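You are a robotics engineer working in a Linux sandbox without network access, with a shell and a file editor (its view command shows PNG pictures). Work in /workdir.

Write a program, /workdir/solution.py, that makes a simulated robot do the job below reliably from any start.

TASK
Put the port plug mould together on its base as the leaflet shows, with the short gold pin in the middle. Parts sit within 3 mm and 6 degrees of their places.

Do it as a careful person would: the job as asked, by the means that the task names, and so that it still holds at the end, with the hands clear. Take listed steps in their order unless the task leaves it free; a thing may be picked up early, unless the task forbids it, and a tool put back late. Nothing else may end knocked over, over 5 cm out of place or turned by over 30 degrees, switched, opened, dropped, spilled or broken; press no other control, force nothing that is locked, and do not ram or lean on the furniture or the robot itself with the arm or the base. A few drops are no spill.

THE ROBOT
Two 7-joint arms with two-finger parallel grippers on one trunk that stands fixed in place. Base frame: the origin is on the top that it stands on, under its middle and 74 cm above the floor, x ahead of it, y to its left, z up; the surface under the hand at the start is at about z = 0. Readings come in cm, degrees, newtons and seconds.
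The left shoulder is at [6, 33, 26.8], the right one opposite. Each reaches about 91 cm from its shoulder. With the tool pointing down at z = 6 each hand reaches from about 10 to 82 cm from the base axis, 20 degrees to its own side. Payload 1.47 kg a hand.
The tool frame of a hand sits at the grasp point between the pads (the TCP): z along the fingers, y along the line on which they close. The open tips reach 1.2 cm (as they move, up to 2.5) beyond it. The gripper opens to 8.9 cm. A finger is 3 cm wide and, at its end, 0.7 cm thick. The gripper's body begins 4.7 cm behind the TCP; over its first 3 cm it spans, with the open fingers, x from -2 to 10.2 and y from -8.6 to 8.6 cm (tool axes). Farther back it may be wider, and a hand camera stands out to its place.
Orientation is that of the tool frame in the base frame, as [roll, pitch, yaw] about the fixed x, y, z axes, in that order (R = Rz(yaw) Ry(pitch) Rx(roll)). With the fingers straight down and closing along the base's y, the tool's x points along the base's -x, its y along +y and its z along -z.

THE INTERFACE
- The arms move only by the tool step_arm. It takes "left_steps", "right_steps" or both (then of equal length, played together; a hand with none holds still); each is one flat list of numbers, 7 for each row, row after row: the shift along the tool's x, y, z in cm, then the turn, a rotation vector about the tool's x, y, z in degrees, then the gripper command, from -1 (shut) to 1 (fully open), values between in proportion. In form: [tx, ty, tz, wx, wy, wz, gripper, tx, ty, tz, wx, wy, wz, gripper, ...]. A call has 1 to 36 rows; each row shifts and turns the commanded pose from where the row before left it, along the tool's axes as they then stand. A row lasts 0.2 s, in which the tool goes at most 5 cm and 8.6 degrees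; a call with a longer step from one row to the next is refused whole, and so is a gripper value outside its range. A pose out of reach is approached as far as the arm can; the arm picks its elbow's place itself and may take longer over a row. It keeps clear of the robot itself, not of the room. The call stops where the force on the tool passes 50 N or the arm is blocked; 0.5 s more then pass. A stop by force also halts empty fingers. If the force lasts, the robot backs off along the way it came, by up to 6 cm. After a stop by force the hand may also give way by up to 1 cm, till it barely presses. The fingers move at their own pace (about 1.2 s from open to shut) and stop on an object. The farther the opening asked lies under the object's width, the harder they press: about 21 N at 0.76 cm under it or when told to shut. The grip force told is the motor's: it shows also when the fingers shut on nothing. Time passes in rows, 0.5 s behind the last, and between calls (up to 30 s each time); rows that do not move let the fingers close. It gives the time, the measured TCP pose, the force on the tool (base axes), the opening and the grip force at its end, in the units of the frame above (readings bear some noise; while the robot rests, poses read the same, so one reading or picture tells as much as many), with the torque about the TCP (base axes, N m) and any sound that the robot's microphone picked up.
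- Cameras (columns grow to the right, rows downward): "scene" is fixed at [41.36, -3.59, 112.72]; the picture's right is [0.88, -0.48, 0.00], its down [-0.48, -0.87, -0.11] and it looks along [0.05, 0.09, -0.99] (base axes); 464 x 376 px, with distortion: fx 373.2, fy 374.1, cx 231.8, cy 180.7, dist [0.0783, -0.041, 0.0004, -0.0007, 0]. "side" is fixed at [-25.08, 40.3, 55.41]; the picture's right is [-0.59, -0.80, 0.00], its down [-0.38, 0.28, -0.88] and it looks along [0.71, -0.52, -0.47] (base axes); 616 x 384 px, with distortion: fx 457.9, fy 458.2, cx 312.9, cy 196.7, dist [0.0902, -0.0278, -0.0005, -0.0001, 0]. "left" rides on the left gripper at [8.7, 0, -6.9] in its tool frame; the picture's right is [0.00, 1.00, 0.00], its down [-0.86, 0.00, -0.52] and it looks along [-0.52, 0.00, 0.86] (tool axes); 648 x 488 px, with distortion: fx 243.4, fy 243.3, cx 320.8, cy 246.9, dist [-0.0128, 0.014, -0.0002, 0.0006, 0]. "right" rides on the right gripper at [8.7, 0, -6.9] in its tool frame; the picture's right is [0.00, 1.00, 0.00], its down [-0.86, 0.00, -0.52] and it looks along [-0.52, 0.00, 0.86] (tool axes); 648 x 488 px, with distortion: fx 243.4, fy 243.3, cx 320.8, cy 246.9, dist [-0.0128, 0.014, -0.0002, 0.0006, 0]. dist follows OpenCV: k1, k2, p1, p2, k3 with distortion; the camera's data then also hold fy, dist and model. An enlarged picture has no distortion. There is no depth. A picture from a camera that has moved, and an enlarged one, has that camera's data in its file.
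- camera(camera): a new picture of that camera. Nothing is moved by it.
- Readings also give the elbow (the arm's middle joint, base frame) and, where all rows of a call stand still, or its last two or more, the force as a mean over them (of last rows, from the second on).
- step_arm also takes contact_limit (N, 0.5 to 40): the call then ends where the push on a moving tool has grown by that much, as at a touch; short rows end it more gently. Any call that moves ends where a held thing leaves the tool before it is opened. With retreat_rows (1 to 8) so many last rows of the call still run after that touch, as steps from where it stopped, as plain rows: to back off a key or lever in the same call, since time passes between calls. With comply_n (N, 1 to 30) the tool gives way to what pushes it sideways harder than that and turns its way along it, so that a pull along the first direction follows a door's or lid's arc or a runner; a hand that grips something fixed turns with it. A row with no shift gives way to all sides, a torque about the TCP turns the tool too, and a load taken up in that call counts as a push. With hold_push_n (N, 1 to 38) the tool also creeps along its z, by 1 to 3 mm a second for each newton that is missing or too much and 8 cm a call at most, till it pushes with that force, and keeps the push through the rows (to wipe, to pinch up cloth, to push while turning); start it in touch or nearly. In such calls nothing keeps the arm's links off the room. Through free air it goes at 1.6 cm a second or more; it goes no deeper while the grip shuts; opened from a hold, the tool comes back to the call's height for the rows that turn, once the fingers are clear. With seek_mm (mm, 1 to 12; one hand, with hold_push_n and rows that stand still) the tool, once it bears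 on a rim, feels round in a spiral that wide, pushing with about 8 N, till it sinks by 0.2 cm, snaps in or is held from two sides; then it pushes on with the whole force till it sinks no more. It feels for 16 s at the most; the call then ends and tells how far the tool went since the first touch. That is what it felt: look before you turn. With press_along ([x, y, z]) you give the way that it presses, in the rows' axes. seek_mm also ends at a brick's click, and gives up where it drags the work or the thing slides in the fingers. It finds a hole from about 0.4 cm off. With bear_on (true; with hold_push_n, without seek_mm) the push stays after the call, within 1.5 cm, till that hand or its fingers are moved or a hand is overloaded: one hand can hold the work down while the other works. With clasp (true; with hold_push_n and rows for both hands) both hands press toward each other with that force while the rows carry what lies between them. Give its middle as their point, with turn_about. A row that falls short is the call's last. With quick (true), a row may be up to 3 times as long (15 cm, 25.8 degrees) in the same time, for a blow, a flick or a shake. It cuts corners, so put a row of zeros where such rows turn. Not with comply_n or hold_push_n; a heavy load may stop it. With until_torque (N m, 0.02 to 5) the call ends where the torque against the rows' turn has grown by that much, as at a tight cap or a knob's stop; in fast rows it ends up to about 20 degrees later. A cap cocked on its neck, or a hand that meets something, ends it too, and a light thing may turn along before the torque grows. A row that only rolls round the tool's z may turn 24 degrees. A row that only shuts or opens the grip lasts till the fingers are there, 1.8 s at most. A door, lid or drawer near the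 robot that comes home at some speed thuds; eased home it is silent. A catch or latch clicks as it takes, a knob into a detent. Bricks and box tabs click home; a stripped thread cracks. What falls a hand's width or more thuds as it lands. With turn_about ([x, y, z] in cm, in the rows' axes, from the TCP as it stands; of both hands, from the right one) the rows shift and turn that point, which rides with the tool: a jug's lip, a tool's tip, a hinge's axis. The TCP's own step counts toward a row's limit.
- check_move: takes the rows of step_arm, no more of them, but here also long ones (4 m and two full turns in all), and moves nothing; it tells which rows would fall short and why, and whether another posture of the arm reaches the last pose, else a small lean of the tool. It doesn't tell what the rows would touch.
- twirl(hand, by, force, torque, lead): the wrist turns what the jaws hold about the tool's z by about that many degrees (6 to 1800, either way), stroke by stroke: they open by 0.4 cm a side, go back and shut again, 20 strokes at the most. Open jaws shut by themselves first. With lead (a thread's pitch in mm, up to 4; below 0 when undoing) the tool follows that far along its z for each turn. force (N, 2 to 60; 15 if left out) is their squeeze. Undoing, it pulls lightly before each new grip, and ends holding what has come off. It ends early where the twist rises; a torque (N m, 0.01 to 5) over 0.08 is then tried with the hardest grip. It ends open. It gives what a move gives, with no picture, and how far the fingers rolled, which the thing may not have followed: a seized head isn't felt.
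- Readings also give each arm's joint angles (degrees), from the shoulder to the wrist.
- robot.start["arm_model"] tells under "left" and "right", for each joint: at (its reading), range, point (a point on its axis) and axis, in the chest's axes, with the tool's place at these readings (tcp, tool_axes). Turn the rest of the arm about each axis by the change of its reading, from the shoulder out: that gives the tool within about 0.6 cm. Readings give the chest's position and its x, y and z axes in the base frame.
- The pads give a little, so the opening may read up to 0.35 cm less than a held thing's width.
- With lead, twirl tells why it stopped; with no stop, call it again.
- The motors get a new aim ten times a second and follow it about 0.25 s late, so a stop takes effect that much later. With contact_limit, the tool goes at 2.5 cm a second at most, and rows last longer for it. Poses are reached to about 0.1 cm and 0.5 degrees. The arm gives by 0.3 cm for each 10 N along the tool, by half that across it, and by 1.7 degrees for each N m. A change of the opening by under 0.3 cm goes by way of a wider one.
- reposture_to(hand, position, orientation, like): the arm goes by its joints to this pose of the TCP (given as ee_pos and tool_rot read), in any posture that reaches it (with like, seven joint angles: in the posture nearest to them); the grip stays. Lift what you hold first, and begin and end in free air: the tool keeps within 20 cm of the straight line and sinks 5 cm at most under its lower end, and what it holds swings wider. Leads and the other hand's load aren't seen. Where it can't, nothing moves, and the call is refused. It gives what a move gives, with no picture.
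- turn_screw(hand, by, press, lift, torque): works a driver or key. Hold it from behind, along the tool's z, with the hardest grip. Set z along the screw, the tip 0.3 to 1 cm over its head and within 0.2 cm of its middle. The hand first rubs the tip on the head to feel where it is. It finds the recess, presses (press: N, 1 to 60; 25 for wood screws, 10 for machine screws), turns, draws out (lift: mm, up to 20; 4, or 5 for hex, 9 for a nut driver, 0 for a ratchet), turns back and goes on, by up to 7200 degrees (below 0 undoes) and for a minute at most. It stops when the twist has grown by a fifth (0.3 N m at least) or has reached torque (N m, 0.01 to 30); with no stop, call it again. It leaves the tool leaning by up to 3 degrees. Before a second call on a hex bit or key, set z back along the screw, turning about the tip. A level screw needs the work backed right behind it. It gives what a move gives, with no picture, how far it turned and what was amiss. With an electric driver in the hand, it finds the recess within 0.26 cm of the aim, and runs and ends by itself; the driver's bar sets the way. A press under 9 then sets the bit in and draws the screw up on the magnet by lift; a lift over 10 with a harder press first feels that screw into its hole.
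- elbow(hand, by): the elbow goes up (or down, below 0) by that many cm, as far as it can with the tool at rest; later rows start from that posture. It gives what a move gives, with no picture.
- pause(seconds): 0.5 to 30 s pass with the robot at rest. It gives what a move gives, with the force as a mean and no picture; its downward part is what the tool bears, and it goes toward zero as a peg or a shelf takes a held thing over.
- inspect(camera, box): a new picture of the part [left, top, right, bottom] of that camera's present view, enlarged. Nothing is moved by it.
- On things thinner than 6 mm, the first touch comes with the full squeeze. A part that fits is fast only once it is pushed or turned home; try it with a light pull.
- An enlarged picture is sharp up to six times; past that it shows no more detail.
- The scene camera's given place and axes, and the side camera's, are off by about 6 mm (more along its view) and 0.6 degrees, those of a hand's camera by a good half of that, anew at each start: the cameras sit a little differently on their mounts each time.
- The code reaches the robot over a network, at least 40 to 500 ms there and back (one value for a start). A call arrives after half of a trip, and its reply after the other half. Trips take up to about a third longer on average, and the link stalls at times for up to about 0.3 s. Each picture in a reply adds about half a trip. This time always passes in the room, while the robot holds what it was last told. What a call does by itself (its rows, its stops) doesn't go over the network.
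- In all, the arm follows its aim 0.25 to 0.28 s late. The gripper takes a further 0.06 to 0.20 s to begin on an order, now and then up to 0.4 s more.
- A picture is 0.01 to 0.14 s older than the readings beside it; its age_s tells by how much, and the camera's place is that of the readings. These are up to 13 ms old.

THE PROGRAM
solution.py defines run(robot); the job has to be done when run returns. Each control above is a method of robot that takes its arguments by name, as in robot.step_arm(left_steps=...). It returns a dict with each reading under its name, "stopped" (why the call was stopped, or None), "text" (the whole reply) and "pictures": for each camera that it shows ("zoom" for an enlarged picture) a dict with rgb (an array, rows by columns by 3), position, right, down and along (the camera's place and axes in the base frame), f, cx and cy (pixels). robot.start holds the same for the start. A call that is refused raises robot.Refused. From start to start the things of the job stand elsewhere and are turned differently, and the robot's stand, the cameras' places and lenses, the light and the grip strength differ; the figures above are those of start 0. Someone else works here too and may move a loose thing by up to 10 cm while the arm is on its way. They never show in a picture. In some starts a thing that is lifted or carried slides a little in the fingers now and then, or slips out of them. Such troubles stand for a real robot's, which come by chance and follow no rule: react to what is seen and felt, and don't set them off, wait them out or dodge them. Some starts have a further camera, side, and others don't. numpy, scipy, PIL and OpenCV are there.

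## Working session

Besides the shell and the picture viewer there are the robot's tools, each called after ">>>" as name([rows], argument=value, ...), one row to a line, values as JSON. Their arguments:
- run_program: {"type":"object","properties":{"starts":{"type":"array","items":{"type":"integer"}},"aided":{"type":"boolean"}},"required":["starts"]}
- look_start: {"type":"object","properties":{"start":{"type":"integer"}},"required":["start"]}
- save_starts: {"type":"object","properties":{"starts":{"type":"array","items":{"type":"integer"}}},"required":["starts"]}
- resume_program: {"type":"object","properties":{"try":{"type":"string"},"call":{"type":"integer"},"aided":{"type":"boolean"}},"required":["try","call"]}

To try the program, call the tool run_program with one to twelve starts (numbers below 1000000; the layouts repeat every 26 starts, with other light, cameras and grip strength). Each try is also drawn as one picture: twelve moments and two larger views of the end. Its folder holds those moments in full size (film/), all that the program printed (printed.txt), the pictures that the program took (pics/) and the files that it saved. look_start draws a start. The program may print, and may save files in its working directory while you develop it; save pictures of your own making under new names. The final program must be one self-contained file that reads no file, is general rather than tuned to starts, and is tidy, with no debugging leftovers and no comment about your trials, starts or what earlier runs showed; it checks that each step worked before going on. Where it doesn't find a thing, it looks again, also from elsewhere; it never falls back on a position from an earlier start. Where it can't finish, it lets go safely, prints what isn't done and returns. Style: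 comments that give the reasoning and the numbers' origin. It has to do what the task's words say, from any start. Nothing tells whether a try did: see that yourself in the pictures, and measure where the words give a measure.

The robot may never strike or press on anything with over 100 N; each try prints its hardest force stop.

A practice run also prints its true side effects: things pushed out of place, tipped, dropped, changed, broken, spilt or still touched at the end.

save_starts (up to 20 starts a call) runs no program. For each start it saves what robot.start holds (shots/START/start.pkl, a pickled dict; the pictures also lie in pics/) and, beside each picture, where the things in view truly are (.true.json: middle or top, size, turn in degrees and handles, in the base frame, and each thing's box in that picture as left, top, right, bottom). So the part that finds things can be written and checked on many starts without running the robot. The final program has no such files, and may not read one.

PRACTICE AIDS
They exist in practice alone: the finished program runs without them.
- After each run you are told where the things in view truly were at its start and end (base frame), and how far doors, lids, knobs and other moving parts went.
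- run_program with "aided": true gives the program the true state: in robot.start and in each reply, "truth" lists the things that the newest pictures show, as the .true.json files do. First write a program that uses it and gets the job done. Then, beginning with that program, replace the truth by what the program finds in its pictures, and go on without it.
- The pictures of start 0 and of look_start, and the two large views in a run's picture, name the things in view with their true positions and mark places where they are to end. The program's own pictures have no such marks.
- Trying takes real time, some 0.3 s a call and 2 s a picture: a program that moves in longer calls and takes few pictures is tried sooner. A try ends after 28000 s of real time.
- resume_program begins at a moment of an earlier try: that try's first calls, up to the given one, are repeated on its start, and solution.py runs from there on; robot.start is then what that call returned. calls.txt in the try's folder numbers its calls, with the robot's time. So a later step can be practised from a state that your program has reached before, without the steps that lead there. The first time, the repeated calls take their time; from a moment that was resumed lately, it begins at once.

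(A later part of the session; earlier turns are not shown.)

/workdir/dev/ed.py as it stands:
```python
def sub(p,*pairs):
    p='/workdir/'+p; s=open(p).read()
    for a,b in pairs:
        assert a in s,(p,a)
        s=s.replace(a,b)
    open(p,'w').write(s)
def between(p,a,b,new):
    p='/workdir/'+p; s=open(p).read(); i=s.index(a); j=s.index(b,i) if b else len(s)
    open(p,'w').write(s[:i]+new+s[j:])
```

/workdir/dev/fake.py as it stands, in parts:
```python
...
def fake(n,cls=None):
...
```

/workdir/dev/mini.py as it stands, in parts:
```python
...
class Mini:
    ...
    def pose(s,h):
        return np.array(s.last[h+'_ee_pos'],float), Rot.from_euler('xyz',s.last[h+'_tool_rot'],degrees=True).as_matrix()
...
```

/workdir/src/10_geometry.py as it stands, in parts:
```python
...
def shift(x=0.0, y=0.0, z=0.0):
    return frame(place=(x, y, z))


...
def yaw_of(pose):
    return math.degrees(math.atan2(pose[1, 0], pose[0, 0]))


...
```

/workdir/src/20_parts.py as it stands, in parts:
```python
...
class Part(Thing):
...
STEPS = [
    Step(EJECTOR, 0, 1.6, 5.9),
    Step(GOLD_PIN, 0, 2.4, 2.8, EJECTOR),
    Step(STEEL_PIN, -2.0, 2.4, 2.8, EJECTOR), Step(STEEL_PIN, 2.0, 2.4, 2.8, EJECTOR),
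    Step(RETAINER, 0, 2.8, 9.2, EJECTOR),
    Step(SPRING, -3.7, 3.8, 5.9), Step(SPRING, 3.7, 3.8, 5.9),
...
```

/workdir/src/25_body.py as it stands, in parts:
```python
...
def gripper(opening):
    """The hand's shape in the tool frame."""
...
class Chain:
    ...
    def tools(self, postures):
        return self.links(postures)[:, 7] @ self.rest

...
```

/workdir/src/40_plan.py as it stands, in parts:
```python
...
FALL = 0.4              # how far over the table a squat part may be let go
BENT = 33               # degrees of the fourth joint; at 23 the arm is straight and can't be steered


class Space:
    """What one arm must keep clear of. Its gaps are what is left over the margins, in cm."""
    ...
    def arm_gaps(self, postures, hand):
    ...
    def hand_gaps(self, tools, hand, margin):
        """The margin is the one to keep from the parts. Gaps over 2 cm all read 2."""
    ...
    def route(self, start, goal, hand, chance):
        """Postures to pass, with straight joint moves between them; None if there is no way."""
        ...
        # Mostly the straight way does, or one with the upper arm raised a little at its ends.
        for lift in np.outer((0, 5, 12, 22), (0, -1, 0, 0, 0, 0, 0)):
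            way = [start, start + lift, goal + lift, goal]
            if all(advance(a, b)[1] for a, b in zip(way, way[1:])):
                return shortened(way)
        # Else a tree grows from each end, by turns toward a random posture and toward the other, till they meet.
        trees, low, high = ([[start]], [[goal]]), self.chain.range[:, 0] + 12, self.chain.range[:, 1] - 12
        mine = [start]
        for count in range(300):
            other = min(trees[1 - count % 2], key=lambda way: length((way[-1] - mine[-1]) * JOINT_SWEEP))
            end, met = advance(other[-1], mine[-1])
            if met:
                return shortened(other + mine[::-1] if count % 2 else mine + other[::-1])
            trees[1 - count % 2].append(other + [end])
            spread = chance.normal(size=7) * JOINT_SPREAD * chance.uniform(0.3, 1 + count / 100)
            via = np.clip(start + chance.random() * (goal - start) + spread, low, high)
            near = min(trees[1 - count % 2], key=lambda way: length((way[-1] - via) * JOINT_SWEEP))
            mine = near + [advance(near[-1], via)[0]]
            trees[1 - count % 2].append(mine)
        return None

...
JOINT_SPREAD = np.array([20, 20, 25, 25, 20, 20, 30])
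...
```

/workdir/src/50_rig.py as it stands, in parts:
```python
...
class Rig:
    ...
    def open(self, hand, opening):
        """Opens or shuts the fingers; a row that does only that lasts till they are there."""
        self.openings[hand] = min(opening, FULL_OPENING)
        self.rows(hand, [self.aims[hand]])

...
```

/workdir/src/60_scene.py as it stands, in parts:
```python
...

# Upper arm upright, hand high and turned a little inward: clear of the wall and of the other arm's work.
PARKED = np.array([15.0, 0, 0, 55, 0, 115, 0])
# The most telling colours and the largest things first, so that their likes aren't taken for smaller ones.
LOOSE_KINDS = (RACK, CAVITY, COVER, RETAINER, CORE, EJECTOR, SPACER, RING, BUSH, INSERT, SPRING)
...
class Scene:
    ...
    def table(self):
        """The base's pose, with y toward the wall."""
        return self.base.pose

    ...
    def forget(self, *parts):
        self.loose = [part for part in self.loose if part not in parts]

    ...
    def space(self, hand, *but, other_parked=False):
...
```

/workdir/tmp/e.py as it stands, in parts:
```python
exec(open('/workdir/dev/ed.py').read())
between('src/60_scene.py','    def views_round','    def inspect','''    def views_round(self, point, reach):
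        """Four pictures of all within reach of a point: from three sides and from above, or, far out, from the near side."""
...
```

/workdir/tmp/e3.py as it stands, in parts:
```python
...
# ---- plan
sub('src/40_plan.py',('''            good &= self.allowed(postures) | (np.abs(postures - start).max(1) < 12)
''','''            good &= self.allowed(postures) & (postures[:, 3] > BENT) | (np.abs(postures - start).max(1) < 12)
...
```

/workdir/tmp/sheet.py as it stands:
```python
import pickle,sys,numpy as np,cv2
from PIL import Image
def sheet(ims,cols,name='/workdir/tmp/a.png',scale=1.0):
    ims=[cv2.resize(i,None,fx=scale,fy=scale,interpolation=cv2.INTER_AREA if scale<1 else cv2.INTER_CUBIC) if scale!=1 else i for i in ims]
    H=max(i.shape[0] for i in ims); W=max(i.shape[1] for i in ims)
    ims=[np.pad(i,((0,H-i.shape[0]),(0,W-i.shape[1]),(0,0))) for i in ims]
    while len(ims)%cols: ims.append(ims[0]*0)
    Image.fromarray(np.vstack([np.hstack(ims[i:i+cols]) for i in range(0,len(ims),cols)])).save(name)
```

```bash
cd /workdir; cat tmp/t25.py; cat dev/lib.py; cat dev/fake.py; cat tmp/ev.sh; cat dev/build.py
```

```text
exec(open('/workdir/dev/fake.py').read())
def log(*a): pass
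def play(s,steps=STEPS):
    txt=''
    for step in steps:
        if not [p for p in s.loose if p.kind is step.kind]: txt+=f' [no {step.kind.name}]'
        else:
          for k in range(16):
            t1=time.time()
            try: m=s.choose(step)
            except Setback: part=[p for p in s.loose if p.kind is step.kind][0]; s.forget(part); txt+=f' <{step.kind.name}({part.pose[0,3]:.0f},{part.pose[1,3]:.0f},{wrapped(yaw_of(part.pose),180):.0f}) NONE>'; break
            part,up=m.part,m.up; h=up.hand; what='drag' if m.way is not None else 'put' if m.down else 'seat'
            if what!='seat' or tilt_of(up)>15: txt+=f' <{what} {part.kind.name}({part.pose[0,3]:.0f},{part.pose[1,3]:.0f}) {h[0]} t{tilt_of(up)} {time.time()-t1:.0f}s>'
            if s.hand and h!=s.hand:
                if s.space(s.hand).route(s.rig.posture(s.hand),PARKED,gripper(8.8),s.chance) is None: txt+=' NOPARK'
                put(s,s.hand,PARKED)
            s.hand=h; t1=time.time()
            r1=s.space(h).route(s.rig.posture(h),up.posture,gripper(up.opening),s.chance); r2=[]
            if r1 is None: s.rig.chains[h].refuse(up.posture); txt+=f' NOIN{up.posture.round().astype(int).tolist()}'; continue
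            put(s,h,up.posture)
            if what=='drag': part.pose=shift(*m.way)@part.pose
            else:
                s.forget(part); down=m.down or s.seat_visit(h,step,up.hold)
                r2=s.space(h).route(up.posture,down.posture,up.hold.laden(gripper(up.hold.width)),s.chance); put(s,h,down.posture)
                if m.down: s.loose.append(Part(part.kind,down.pose))
            if r1 is None or r2 is None: txt+=f' NOROUTE {step.kind.name} {r1 is None} {r2 is None}'
            elif len(r1)+len(r2)>5 or time.time()-t1>3: txt+=f' route {step.kind.name} {len(r1)} {len(r2)} {time.time()-t1:.0f}s'
            if what=='seat': break
        s.placed.append(Part(step.kind,s.table@shift(step.x,0,step.foot),step.foot))
    return txt
if __name__=='__main__':
  for n in map(int,sys.argv[1:]):
    t=time.time(); print(n,play(fake(n)),round(time.time()-t),flush=True)
import glob,sys,pickle,time,os
sys.path.insert(0,'/workdir/tmp')
from PIL import Image
for _f in sorted(glob.glob('/workdir/src/[1-8]*.py')): exec(compile(open(_f).read(),_f,'exec'))
from truth import truth
from sheet import sheet
np.set_printoptions(precision=3,suppress=True,linewidth=170)
def draw(view,things,others=(),im=None,scale=1):
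    if im is None: im=cv2.resize(view.rgb,None,fx=scale,fy=scale,interpolation=cv2.INTER_CUBIC)
    for t in things:
        P,uv,n=outline(t,view,[o for o in others if o is not t])
        if not len(P): continue
        g,f=nearest_edges(view,uv,n,2)
        for p,o in zip((uv+0.5)*scale-0.5,f&(abs(g)<1.2)): cv2.circle(im,(int(p[0]*16),int(p[1]*16)),14,(0,255,0) if o else (255,0,255),-1,cv2.LINE_AA,4)
    return im
def fit_dims(make,dims,free,pose,views,loose,others=(),reach=0.15,rounds=6,per_view=False):
    """alternate pose fit and linear dims fit (joint GN with numeric jacobian)"""
    dims=dict(dims); poses=[pose.copy() for v in views]
    for it in range(rounds):
        R=[];G=[];W=[]; nv=len(views); nd=len(free)
        for k,v in enumerate(views):
            pose=poses[k]; sh=make(**dims); eye=moved(inverse(pose),v.eye); L,_=sh.edges(eye); A=moved(pose,L)
            P,uv,n=outline(Thing(sh,pose),v,others)
            idx=np.array([np.argmin(length(A-p)) for p in P])
            w=max(2,reach*v.zoom_at(pose[:3,3])*0.6**it); g,f=nearest_edges(v,uv,n,w)
            pull=np.einsum('ni,nij->nj',n,v.flow(P)); row=np.zeros((len(P),nd+6*nv))
            for j,name in enumerate(free):
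                for e in (1e-4,-1e-4):
                    d=dict(dims); d[name]+=e; L2=make(**d).edges(eye)[0]
                    if len(L2)==len(L): break
                row[:,j]=(pull*((moved(pose,L2)-A)[idx]/e)).sum(1)
            kk=k if per_view else 0
            row[:,nd+6*kk:nd+6*kk+6]=np.hstack([pull,cross(P-pose[:3,3],pull)])
            R.append(row[f]);G.append(g[f]);W.append(np.full(f.sum(),max(.5,w/4)))
        R=np.vstack(R);G=np.concatenate(G);W=np.concatenate(W); st=np.r_[np.full(nd,1/0.3**2),np.tile(1/loose**2,nv)]; x=np.zeros(len(st))
        for _ in range(8):
            w=R.T/(W**2+(G-R@x)**2); x=np.linalg.solve(w@R+np.diag(st),w@G)
        for j,name in enumerate(free): dims[name]+=x[j]
        for k in range(nv):
            kk=k if per_view else 0; poses[k]=nudged(poses[k],x[nd+6*kk:nd+6*kk+6],poses[k][:3,3])
    print(make.__name__,{k:round(float(dims[k]),3) for k in free},'mad',np.median(abs(G-R@x)).round(2),'at',poses[0][:3,3],round(yaw_of(poses[0]),2))
    return dims,poses
def body(d,chains,r=None,own=None):
    r=r or d; out=[Thing(MAST)]
    for h in HANDS:
        q=np.array([r[h+'_joint angles']]); T=frame(Rotation.from_euler('xyz',r[h+'_tool_rot'],degrees=True).as_matrix(),r[h+'_ee_pos'])
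        out.append(Thing(Shape(balls=np.c_[chains[h].balls(q)[0],chains[h].radii])))
        out.append(Thing((fingers_and_nose if h==own else gripper)(r[h+'_gripper_width']),T))
    return out
def start_views(s):
    d=pickle.load(open(f'/workdir/shots/{s}/start.pkl','rb')); C={h:Chain(d,h) for h in HANDS}
    return d,C,{c:View(p,np.eye(4),body(d,C,own=c)) for c,p in d['pictures'].items()}
PAL=np.array([(170,130,90),(30,30,30),(128,128,128),(240,240,240),(0,80,255),(0,160,0),(255,0,0),(255,255,0),(255,110,0)],np.uint8)
NAMES={'cavity plate':CAVITY,'core insert':INSERT,'core plate':CORE,'cover plate':COVER,'ejector pin':STEEL_PIN,'ejector plate':EJECTOR,'locating ring':RING,'retainer plate':RETAINER,'return spring':SPRING,'spacer block':SPACER,'sprue bush':BUSH,'sprue puller':GOLD_PIN}
def true_parts(T):
    return [Part(NAMES[t['name']],flat(*t['centre'][:2],t['yaw'],t['foot_top_z'][0])) for t in T if t['name'] in NAMES]
import json
class Run:
    """views of a debug run, by call number"""
        s.path=path=glob.glob(f'/workdir/runs/{path}*')[0]; n=int(path.split('start')[1])
        s.start=pickle.load(open(f'/workdir/shots/{n%26}/start.pkl','rb')); s.chains={h:Chain(s.start,h) for h in HANDS}
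        pics=[f for f in sorted(glob.glob(path+'/pics/*.png'),key=lambda f:int(os.path.basename(f).split('_')[0])) if not os.path.basename(f).startswith('000_')]
        pk=sorted(glob.glob(path+'/fits/*.pkl')); s.pics={int(os.path.basename(p)[:4]):f for p,f in zip(pk,pics)}
        s.first={c:View(s.picture(f'{path}/pics/000_{c}.png'),np.eye(4),[]) for c in ('left','right','scene')}
    def picture(s,f):
        d=json.load(open(f[:-3]+'json')); d['rgb']=np.array(Image.open(f).convert('RGB')); return d
    def view(s,n):
        cam,r,mount=pickle.load(open(f'{s.path}/fits/{n:04d}.pkl','rb'))[:3]
        d=pickle.load(open(f'{s.path}/fits/{n:04d}.pkl','rb'))
        v=View(s.picture(s.pics[n]),mount,body(s.start,s.chains,r,cam),s.first[cam].wood[:2],d[3] if len(d)>3 else None); v.r=r; v.cam=cam; v.mount=mount
        v.tool=frame(Rotation.from_euler('xyz',r[cam+'_tool_rot'],degrees=True).as_matrix(),r[cam+'_ee_pos']) if cam in HANDS else None
        return v
class _U(pickle.Unpickler):
    def persistent_load(s,k): return eval(k,globals())
def _load(name): return _U(open(name,'rb')).load()
def drops():
    for f in sorted(glob.glob('/workdir/runs/020_*/drop*.pkl')):
        yield f.split('start')[1].replace('/drop','_')[:-4],_load(f)
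exec(open('/workdir/dev/lib.py').read())
B=pickle.load(open('/workdir/tmp/bases.pkl','rb')); Lf=pickle.load(open('/workdir/tmp/leaf.pkl','rb'))
class FakeRobot:
    def __init__(s,n): s.start=pickle.load(open(f'/workdir/shots/{n}/start.pkl','rb'))
def fake(n,cls=None):
    s=(cls or Planner)(FakeRobot(n))
    s.base.pose=B[n] if (inverse(B[n])@Lf[n])[1,3]>0 else B[n]@turn('z',180)
    lp=flat(*Lf[n][:2,3],yaw_of(Lf[n])); s.room=[Thing(LEAFLET,lp@LEAFLET_STANCE),Thing(LEAFLET_FOOT,lp),Thing(MAST)]
    s.loose=true_parts(truth(n)); pins=[p for p in s.loose if p.kind in PINS]; P=np.array([p.pose[:2,3] for p in pins])
    for p in pins: p.foot=2.6
    g=[p for p in pins if p.kind is GOLD_PIN][0]; o=[p for p in pins if p is not g]
    d=o[0].pose[:2,3]-g.pose[:2,3]; d/=length(d); V=s.rig.first.values()
    cands=[Part(RACK,flat(*(P.mean(0)+k*d),math.degrees(math.atan2(d[1],d[0])))) for k in (-2.25,-.75,.75,2.25)]
    cands=[c for c in cands if all(min(length(moved(c.pose,(x,0,0))[:2]-p) for x,_ in RACK_HOLES)<0.5 for p in P)]
    rack=max(cands,key=lambda c:sum(np.nansum(v.coloured(moved(c.pose,grid([-8,-7,7,8],[-1.5,1.5],[4])),('white','grey'))-.5) for v in V))
    s.loose.append(rack)
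    for h in HANDS: put(s,h,PARKED)
    s.hand='left'
    return s
def put(s,h,q):
    T=s.rig.chains[h].tools(q[None])[0]; s.rig.now=dict(s.rig.now); s.rig.now[h+'_joint angles']=q; s.rig.now[h+'_ee_pos']=T[:3,3]; s.rig.now[h+'_tool_rot']=Rotation.from_matrix(T[:3,:3]).as_euler('xyz',degrees=True)
def tilt_of(v): return round(180-lean_of(v.hold.tool(v.pose)))
#!/bin/bash
# events of a run
grep -E "${3:-=== MOVE|SETBACK|gripped|SLID|lowered|seated|REFUSED|reply|NOTE|EXAMINE|ODD}" /workdir/runs/$1*/log.txt | cut -c1-${2:-190}
import glob,sys
src=''.join(open(f).read() for f in sorted(glob.glob('/workdir/src/[0-9]*.py')))
for t in sys.argv[1:]: src+='\n\n'+open(f'/workdir/dev/{t}.py').read()
compile(src,'s','exec'); open('/workdir/solution.py','w').write(src); print(len(src.splitlines()),'lines')
```

```bash
cd /workdir; export OMP_NUM_THREADS=1; time python3 tmp/t25.py 17 9
```

```text
17  <drag ejector plate(83,8) l t25 2s> <put ejector plate(79,12) l t30 0s> <seat spring(-5,-18) l t32 4s> NOIN[154, 68, -83, 72, 38, 104, -68] <seat spring(-5,-18) r t32 4s> NOIN[137, -22, 1, 147, -8, 86, -13] <seat spring(-5,-18) r t32 5s> NOIN[139, -7, 2, 133, -6, 85, -10] <seat spring(-5,-18) r t32 6s> NOIN[143, -25, 1, 150, -12, 85, -20] <seat spring(-5,-18) r t32 6s> NOROUTE spring False True 53
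9  <put ejector plate(80,1) l t30 1s> <seat spring(7,3) l t32 1s> <put spacer block(12,-20) l t15 3s> <drag locating ring(4,-21) l t60 16s> NOIN[162, 46, -45, 89, -24, 80, 119] <drag locating ring(4,-21) l t52 14s> 51
real	1m44.644s
user	1m44.312s
sys	0m0.240s
```

View /workdir/shots/17/pics/000_scene.png

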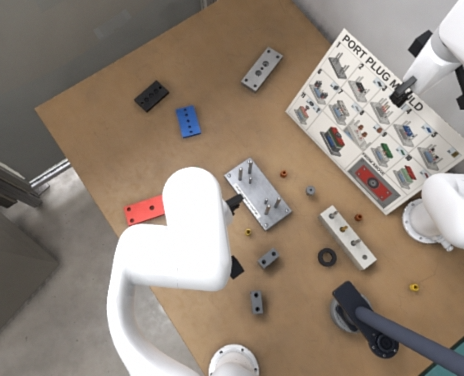

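```bash
cd /workdir; export OMP_NUM_THREADS=1; cat > tmp/t64.py <<'E'
exec(open('/workdir/dev/fake.py').read())
def log(*a): pass
s=fake(17)
# state at the second spring
for st in STEPS[:6]:
    ps=[p for p in s.loose if p.kind is st.kind]; p=max(ps,key=lambda p:p.pose[0,3]); s.forget(p)
    s.placed.append(Part(st.kind,s.table@shift(st.x,0,st.foot),st.foot))
sp=s.space('right'); ch=s.rig.chains['right']
print('range',ch.range.T, 'table',s.table[:3,3],yaw_of(s.table))
for q in ([137, -22, 1, 147, -8, 86, -13],[139, -7, 2, 133, -6, 85, -10],[143, -25, 1, 150, -12, 85, -20]):
    q=np.array(q,float); g=gripper(3)
    print(q,ch.tools(q[None])[0,:3,3],'arm',sp.arm_gaps(q[None],g),'hand',sp.hand_gaps(ch.tools(q[None]),g,2))
    for j0 in range(140,10,-10):
        Q=np.array([np.r_[j0,q[1]+d1,q[2],q[3]+d3,q[4:]] for d1,d3 in ((0,0),(-10,0),(-20,0),(0,-20),(-10,-20),(-20,-20),(-20,-40),(0,-40),(0,-60),(0,-80))])
        print('  ',j0,sp.arm_gaps(Q,g).round(1),sp.hand_gaps(ch.tools(Q),g,2).round(1))
E
python3 tmp/t64.py
```

```text
range [[-175. -116. -175.   -3. -175.  -95. -175.]
 [ 175.  118.  175.  181.  175.  178.  175.]] table [39.998  0.446 -0.   ] -179.9957768062592
[137. -22.   1. 147.  -8.  86. -13.] [ -6.813 -16.865  17.771] arm [0.619] hand [2.]
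   140 [ 0.5 -0.9 -2.5 -0.9 -0.9 -2.5 -2.5 -0.1 -0.4  0.5] [ 2.   2.   2.   2.   2.   2.   0.3 -0.1 -3.7 -3.5]
   130 [-0.4 -0.8 -4.1 -2.7 -2.  -4.1 -4.1 -5.5 -3.6  0.9] [ 2.   2.   2.  -2.  -2.5 -1.1 -2.1 -5.9 -8.2 -7.4]
   120 [-3.5 -3.  -5.4 -8.4 -4.9 -5.4 -5.4 -9.2 -3.7  1.5] [-1.5 -1.4  0.7 -7.  -4.4 -3.9 -5.3 -9.  -7.6 -4.7]
   110 [-6.6 -3.8 -6.3 -6.9 -3.5 -6.3 -6.3 -4.7 -0.5  2.2] [-1.4 -2.1 -3.  -6.4 -3.4 -3.5 -1.4 -6.  -4.3 -0.5]
   100 [-2.3 -2.1 -6.6 -0.6 -2.1 -6.6 -6.6  1.4  1.9  1.9] [-2.5 -1.4  0.1 -1.7 -0.7  2.   2.   0.   2.   2. ]
   90 [ 1.8 -1.9 -6.5  1.8 -1.9 -6.5 -6.5  1.8  1.8  1.8] [2. 2. 2. 2. 2. 2. 2. 2. 2. 2.]
   80 [ 1.9 -2.8 -7.3  1.9 -2.8 -7.3 -7.3  1.9  1.9  1.9] [2. 2. 2. 2. 2. 2. 2. 2. 2. 2.]
   70 [ 1.3 -3.4 -7.8  1.3 -3.4 -7.8 -7.8  1.2  1.2  1.2] [2. 2. 2. 2. 2. 2. 2. 2. 2. 2.]
   60 [ 0.6 -3.7 -7.7  0.6 -3.7 -7.7 -7.7  0.6  0.6  0.6] [2. 2. 2. 2. 2. 2. 2. 2. 2. 2.]
   50 [ 0.2 -3.6 -7.2  0.2 -3.6 -7.2 -7.2  0.2  0.2  0.2] [2. 2. 2. 2. 2. 2. 2. 2. 2. 2.]
   40 [ 0.1 -3.1 -6.1  0.1 -3.1 -6.1 -6.1  0.1  0.1  0.1] [2. 2. 2. 2. 2. 2. 2. 2. 2. 2.]
   30 [ 0.3 -2.2 -4.5  0.3 -2.2 -4.5 -4.5  0.3  0.3  0.3] [2. 2. 2. 2. 2. 2. 2. 2. 2. 2.]
   20 [ 0.7 -1.  -2.6  0.7 -1.  -2.6 -2.6  0.7  0.7  0.7] [-0.5  1.5  2.   2.   2.   2.   2.   2.   2.   2. ]
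[139.  -7.   2. 133.  -6.  85. -10.] [-13.997 -13.556  17.694] arm [0.435] hand [2.]
   140 [ 1.  -0.2 -0.2 -2.  -2.4 -0.2 -0.2 -5.2 -2.7  0.3] [ 2.   2.   2.   2.   2.   1.7 -1.7  2.  -2.9 -6.3]
   130 [-4.8 -4.  -1.1 -8.1 -4.7 -3.4 -1.2 -8.2 -9.1 -2.2] [ 2.   0.5 -0.1  0.8 -3.3 -4.2 -6.9 -2.8 -9.2 -9.6]
   120 [ -6.5  -5.4  -6.3  -8.5 -10.1  -6.9  -2.   -9.1 -10.6  -1.8] [-3.2 -4.3 -5.4 -3.1 -7.1 -7.2 -8.2 -4.4 -9.9 -9.4]
   110 [-7.4 -8.4 -6.6 -7.2 -6.6 -4.7  0.1 -5.1 -4.1  1.2] [-6.  -6.1 -5.  -3.3 -7.2 -6.4 -5.1 -4.6 -4.5 -3.9]
   100 [-2.6 -2.4 -1.4 -0.9 -0.1  0.2  0.2  0.7  2.6  5.6] [-4.5 -3.6 -2.9 -0.9 -1.7 -1.7  0.3  1.4  2.   2. ]
   90 [3.4 3.4 0.1 4.7 3.4 0.1 0.1 6.8 6.8 6.8] [ 0.5  1.9  2.  -0.3  1.6  2.   2.   1.   2.   2. ]
   80 [ 6.8  3.5 -0.2  6.4  3.5 -0.2 -0.2  6.8  6.8  6.8] [ 2.   2.   2.   2.   2.   2.   2.  -0.3  1.6  2. ]
   70 [ 7.   3.8 -1.   7.   3.8 -1.  -1.   7.   7.   7. ] [2. 2. 2. 2. 2. 2. 2. 2. 2. 2.]
   60 [ 7.1  3.  -1.4  7.1  3.  -1.4 -1.4  7.1  7.1  7.1] [2.  2.  2.  2.  2.  2.  2.  2.  1.9 2. ]
   50 [ 6.3  2.3 -1.6  6.3  2.3 -1.6 -1.6  6.3  6.3  6.3] [ 2.   2.   2.   2.   2.   2.   2.   2.  -0.4  2. ]
   40 [ 5.2  1.9 -1.4  5.2  1.9 -1.4 -1.4  5.2  5.2  5.2] [2. 2. 2. 2. 2. 2. 2. 2. 2. 2.]
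   30 [ 4.3  1.7 -0.9  4.3  1.7 -0.9 -0.9  4.3  4.3  4.3] [2. 2. 2. 2. 2. 2. 2. 2. 2. 2.]
   20 [ 3.5  1.7 -0.   3.5  1.7 -0.  -0.   3.5  3.5  3.5] [2. 2. 2. 2. 2. 2. 2. 2. 2. 2.]
[143. -25.   1. 150. -12.  85. -20.] [ -6.726 -17.507  17.558] arm [0.097] hand [2.]
   140 [ 0.1 -1.2 -3.3  0.  -1.2 -3.3 -3.3  0.1  0.1  0.1] [ 2.   2.   2.   2.   1.8  1.5  0.2 -0.8 -4.8 -4.1]
   130 [ 0.4 -1.7 -5.1 -2.2 -1.7 -5.1 -5.1 -5.1 -2.3  0.4] [ 2.   2.   2.  -2.3 -2.7 -0.8 -1.7 -6.1 -7.8 -5.4]
   120 [-2.7 -2.7 -6.5 -7.6 -3.6 -6.5 -6.5 -7.7 -2.2  0.9] [-0.9 -0.8  1.2 -7.  -3.5 -3.1 -4.1 -7.6 -7.5 -3.7]
   110 [-5.1 -3.2 -7.5 -6.5 -3.2 -7.5 -7.5 -4.   0.7  1.3] [-0.3 -1.1 -1.8 -4.7 -3.9 -4.2 -1.1 -5.6 -2.7  1.4]
   100 [-1.9 -3.5 -7.9 -0.7 -3.5 -7.9 -7.9  0.9  0.9  0.9] [-1.4 -1.1  0.3 -1.7  0.6  2.   2.   0.4  2.   2. ]
   90 [ 0.8 -3.3 -7.8  0.8 -3.3 -7.8 -7.8  0.8  0.8  0.8] [2. 2. 2. 2. 2. 2. 2. 2. 2. 2.]
   80 [ 0.7 -4.2 -8.6  0.6 -4.2 -8.6 -8.6  0.6  0.6  0.6] [2. 2. 2. 2. 2. 2. 2. 2. 2. 2.]
   70 [-0.2 -4.8 -9.  -0.2 -4.8 -9.  -9.  -0.2 -0.2 -0.2] [2. 2. 2. 2. 2. 2. 2. 2. 2. 2.]
   60 [-0.7 -4.9 -8.9 -0.7 -5.  -8.9 -8.9 -0.7 -0.7 -0.7] [2. 2. 2. 2. 2. 2. 2. 2. 2. 2.]
   50 [-0.9 -4.7 -8.2 -0.9 -4.7 -8.2 -8.2 -1.  -1.  -1. ] [2. 2. 2. 2. 2. 2. 2. 2. 2. 2.]
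   40 [-0.9 -4.  -6.9 -0.9 -4.  -6.9 -6.9 -0.9 -0.9 -0.9] [2. 2. 2. 2. 2. 2. 2. 2. 2. 2.]
   30 [-0.5 -2.9 -5.2 -0.5 -2.9 -5.2 -5.2 -0.5 -0.5 -0.5] [0.6 2.  2.  2.  2.  2.  2.  2.  2.  2. ]
   20 [ 0.2 -1.5 -3.   0.2 -1.5 -3.  -3.   0.2  0.2  0.2] [-1.5 -0.3  1.5  2.   2.   2.   2.   2.   2.   2. ]
```

```bash
cd /workdir; export OMP_NUM_THREADS=1; cp -r src src_bak9; python3 - <<'E'
exec(open('/workdir/dev/ed.py').read())
sub('src/40_plan.py',
("""        for count in range(300):
""","""        for count in range(TREE_ROUNDS):
"""),
("""            spread = chance.normal(size=7) * JOINT_SPREAD * chance.uniform(0.3, 1 + count / 100)
            via = np.clip(start + chance.random() * (goal - start) + spread, low, high)
""","""            spread = chance.normal(size=7) * JOINT_SPREAD * chance.uniform(0.3, 1 + min(count / 100, 2))
            via = start + chance.random() * (goal - start) + spread
            if chance.random() < UPSHARE:
                # An arm gets past the mast by standing up, so half of the postures lie on the way to that.
                via = ends[1 - count % 2] + np.append(0, chance.uniform(0, 1.2) * (PARKED - ends[1 - count % 2])[1:]) + spread * UPSPREAD
            via = np.clip(via, low, high)
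"""),
("BENT = 33 ","TREE_ROUNDS, UPSHARE, UPSPREAD = 600, 0.5, 0.5\nBENT = 33 "))
E
cat > tmp/t64.py <<'E'
exec(open('/workdir/dev/fake.py').read())
def log(*a): pass
def state(n,k):
    s=fake(n)
    for st in STEPS[:k]:
        ps=[p for p in s.loose if p.kind is st.kind]; p=max(ps,key=lambda p:p.pose[0,3]); s.forget(p)
        s.placed.append(Part(st.kind,s.table@shift(st.x,0,st.foot),st.foot))
    return s
s17=state(17,6); s9=state(9,15)
cases=[(s17,'right',q) for q in ([137, -22, 1, 147, -8, 86, -13],[139, -7, 2, 133, -6, 85, -10],[143, -25, 1, 150, -12, 85, -20])]+[(s17,'left',[154, 68, -83, 72, 38, 104, -68]),(s9,'left',[162, 46, -45, 89, -24, 80, 119])]
UPSHARE,UPSPREAD=float(sys.argv[1]),float(sys.argv[2]); TREE_ROUNDS=int(sys.argv[3])
for s,h,q in cases:
    out=[]
    for seed in range(4):
        t=time.time(); r=s.space(h).route(PARKED,np.array(q,float),gripper(3),np.random.default_rng(seed)); out.append((r and len(r),round(time.time()-t)))
    print(sys.argv[1:],h,q,out,flush=True)
E
(python3 tmp/t64.py 0 0.5 1000 & python3 tmp/t64.py 0.5 0.5 1000; wait)
```

```text
['0.5', '0.5', '1000'] right [137, -22, 1, 147, -8, 86, -13] [(3, 2), (4, 1), (5, 3), (3, 1)]
['0.5', '0.5', '1000'] right [139, -7, 2, 133, -6, 85, -10] [(3, 2), (4, 2), (4, 3), (3, 2)]
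['0', '0.5', '1000'] right [137, -22, 1, 147, -8, 86, -13] [(3, 4), (3, 9), (5, 6), (4, 4)]
['0.5', '0.5', '1000'] right [143, -25, 1, 150, -12, 85, -20] [(3, 5), (3, 1), (3, 2), (None, 10)]
['0.5', '0.5', '1000'] left [154, 68, -83, 72, 38, 104, -68] [(4, 2), (5, 1), (5, 1), (4, 1)]
['0', '0.5', '1000'] right [139, -7, 2, 133, -6, 85, -10] [(4, 7), (None, 8), (5, 6), (4, 3)]
['0.5', '0.5', '1000'] left [162, 46, -45, 89, -24, 80, 119] [(4, 1), (4, 2), (4, 4), (4, 1)]
['0', '0.5', '1000'] right [143, -25, 1, 150, -12, 85, -20] [(2, 3), (None, 10), (3, 5), (4, 9)]
['0', '0.5', '1000'] left [154, 68, -83, 72, 38, 104, -68] [(5, 10), (4, 5), (None, 10), (None, 12)]
['0', '0.5', '1000'] left [162, 46, -45, 89, -24, 80, 119] [(6, 4), (3, 3), (5, 9), (5, 2)]
```

```bash
cd /workdir; export OMP_NUM_THREADS=1; sed -i 's/range(4):/range(8):/' tmp/t64.py; (python3 tmp/t64.py 0.5 0.3 1500 & python3 tmp/t64.py 0.5 0.7 1500; wait) | sort
```

```text
['0.5', '0.3', '1500'] left [154, 68, -83, 72, 38, 104, -68] [(4, 2), (4, 2), (5, 4), (5, 1), (4, 3), (5, 3), (6, 4), (3, 2)]
['0.5', '0.3', '1500'] left [162, 46, -45, 89, -24, 80, 119] [(3, 2), (4, 2), (3, 3), (3, 2), (3, 3), (3, 4), (4, 3), (3, 3)]
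['0.5', '0.3', '1500'] right [137, -22, 1, 147, -8, 86, -13] [(3, 5), (5, 2), (None, 14), (4, 1), (4, 3), (3, 5), (5, 5), (4, 5)]
['0.5', '0.3', '1500'] right [139, -7, 2, 133, -6, 85, -10] [(3, 4), (4, 2), (None, 22), (4, 2), (3, 8), (4, 1), (4, 5), (3, 3)]
['0.5', '0.3', '1500'] right [143, -25, 1, 150, -12, 85, -20] [(4, 22), (3, 2), (3, 6), (4, 2), (3, 3), (4, 2), (4, 4), (4, 4)]
['0.5', '0.7', '1500'] left [154, 68, -83, 72, 38, 104, -68] [(5, 1), (4, 2), (5, 3), (4, 2), (4, 4), (4, 4), (3, 3), (4, 2)]
['0.5', '0.7', '1500'] left [162, 46, -45, 89, -24, 80, 119] [(5, 1), (4, 1), (3, 3), (4, 2), (3, 5), (4, 3), (3, 2), (3, 4)]
['0.5', '0.7', '1500'] right [137, -22, 1, 147, -8, 86, -13] [(3, 3), (4, 1), (4, 1), (4, 4), (3, 1), (3, 3), (4, 1), (3, 2)]
['0.5', '0.7', '1500'] right [139, -7, 2, 133, -6, 85, -10] [(3, 2), (4, 1), (3, 2), (3, 5), (3, 1), (3, 4), (4, 1), (3, 3)]
['0.5', '0.7', '1500'] right [143, -25, 1, 150, -12, 85, -20] [(3, 5), (3, 3), (3, 1), (2, 7), (2, 1), (3, 20), (3, 1), (3, 3)]
```

```bash
cd /workdir; export OMP_NUM_THREADS=1; (python3 tmp/t64.py 0.5 1.0 1500 & python3 tmp/t64.py 0.7 0.7 1500; wait) | sort
```

```text
['0.5', '1.0', '1500'] left [154, 68, -83, 72, 38, 104, -68] [(4, 2), (4, 0), (4, 3), (4, 1), (4, 1), (4, 3), (3, 2), (4, 2)]
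['0.5', '1.0', '1500'] left [162, 46, -45, 89, -24, 80, 119] [(5, 1), (5, 1), (3, 3), (4, 1), (3, 4), (4, 1), (4, 2), (3, 4)]
['0.5', '1.0', '1500'] right [137, -22, 1, 147, -8, 86, -13] [(3, 3), (3, 3), (3, 5), (4, 3), (4, 1), (3, 3), (3, 1), (4, 2)]
['0.5', '1.0', '1500'] right [139, -7, 2, 133, -6, 85, -10] [(3, 2), (2, 5), (3, 3), (3, 3), (3, 3), (3, 4), (3, 1), (4, 2)]
['0.5', '1.0', '1500'] right [143, -25, 1, 150, -12, 85, -20] [(4, 7), (3, 1), (5, 4), (2, 4), (2, 8), (3, 6), (3, 1), (3, 3)]
['0.7', '0.7', '1500'] left [154, 68, -83, 72, 38, 104, -68] [(3, 1), (3, 3), (4, 1), (3, 2), (4, 3), (3, 3), (3, 1), (4, 3)]
['0.7', '0.7', '1500'] left [162, 46, -45, 89, -24, 80, 119] [(3, 1), (3, 3), (4, 1), (3, 3), (3, 5), (4, 3), (3, 1), (4, 2)]
['0.7', '0.7', '1500'] right [137, -22, 1, 147, -8, 86, -13] [(3, 3), (4, 6), (4, 7), (4, 0), (4, 8), (3, 3), (4, 2), (3, 1)]
['0.7', '0.7', '1500'] right [139, -7, 2, 133, -6, 85, -10] [(3, 3), (4, 10), (3, 4), (4, 0), (4, 6), (3, 8), (4, 1), (3, 1)]
['0.7', '0.7', '1500'] right [143, -25, 1, 150, -12, 85, -20] [(3, 4), (3, 2), (2, 12), (4, 1), (4, 11), (3, 6), (3, 1), (3, 5)]
```

```bash
cd /workdir; export OMP_NUM_THREADS=1; python3 - <<'E'
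exec(open('/workdir/dev/ed.py').read())
sub('src/40_plan.py',
("range(TREE_ROUNDS)","range(1500)"),
("""            via = start + chance.random() * (goal - start) + spread
            if chance.random() < UPSHARE:
                # An arm gets past the mast by standing up, so half of the postures lie on the way to that.
                via = ends[1 - count % 2] + np.append(0, chance.uniform(0, 1.2) * (PARKED - ends[1 - count % 2])[1:]) + spread * UPSPREAD
            via = np.clip(via, low, high)
""","""            # An arm gets past the mast by standing up, so half of the random postures lie on the way to that.
            root = ends[1 - count % 2]
            toward = np.append(root[0], PARKED[1:]) if chance.random() < 0.5 else ends[count % 2]
            via = np.clip(root + chance.uniform(0, 1.2) * (toward - root) + spread, low, high)
"""),
("TREE_ROUNDS, UPSHARE, UPSPREAD = 600, 0.5, 0.5\n",""),
("""at 23 the arm is straight and can't be steered
""","""at 23 the arm is straight and can't be steered
# Upper arm upright, hand high and turned a little inward: clear of the wall and of the other arm's work.
PARKED = np.array([15.0, 0, 0, 55, 0, 115, 0])
"""))
sub('src/60_scene.py',("""# Upper arm upright, hand high and turned a little inward: clear of the wall and of the other arm's work.
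PARKED = np.array([15.0, 0, 0, 55, 0, 115, 0])
""",""))
E
(python3 tmp/t64.py 0.5 1.0 1500 & python3 tmp/t25.py 17 9; wait) | sort
```

```text
17  <drag ejector plate(83,8) l t25 2s> <put ejector plate(79,12) l t30 0s> <seat spring(-5,-18) l t32 4s> route spring 3 4 3s 19
9  <put ejector plate(80,1) l t30 1s> <seat spring(7,3) l t32 2s> <put spacer block(12,-20) l t15 2s> <drag locating ring(4,-21) l t60 18s> 41
['0.5', '1.0', '1500'] left [154, 68, -83, 72, 38, 104, -68] [(3, 2), (4, 3), (4, 2), (5, 2), (4, 2), (4, 2), (4, 2), (3, 1)]
['0.5', '1.0', '1500'] left [162, 46, -45, 89, -24, 80, 119] [(3, 5), (3, 1), (3, 2), (3, 3), (3, 1), (5, 2), (3, 2), (3, 1)]
['0.5', '1.0', '1500'] right [137, -22, 1, 147, -8, 86, -13] [(3, 4), (4, 4), (4, 6), (3, 2), (4, 1), (3, 4), (3, 2), (3, 1)]
['0.5', '1.0', '1500'] right [139, -7, 2, 133, -6, 85, -10] [(3, 2), (4, 1), (3, 2), (3, 2), (3, 3), (3, 4), (5, 11), (4, 2)]
['0.5', '1.0', '1500'] right [143, -25, 1, 150, -12, 85, -20] [(3, 5), (3, 4), (3, 6), (3, 2), (3, 2), (3, 2), (3, 2), (3, 2)]
```

```bash
cd /workdir; python3 dev/build.py debug
```

```text
2656 lines
```

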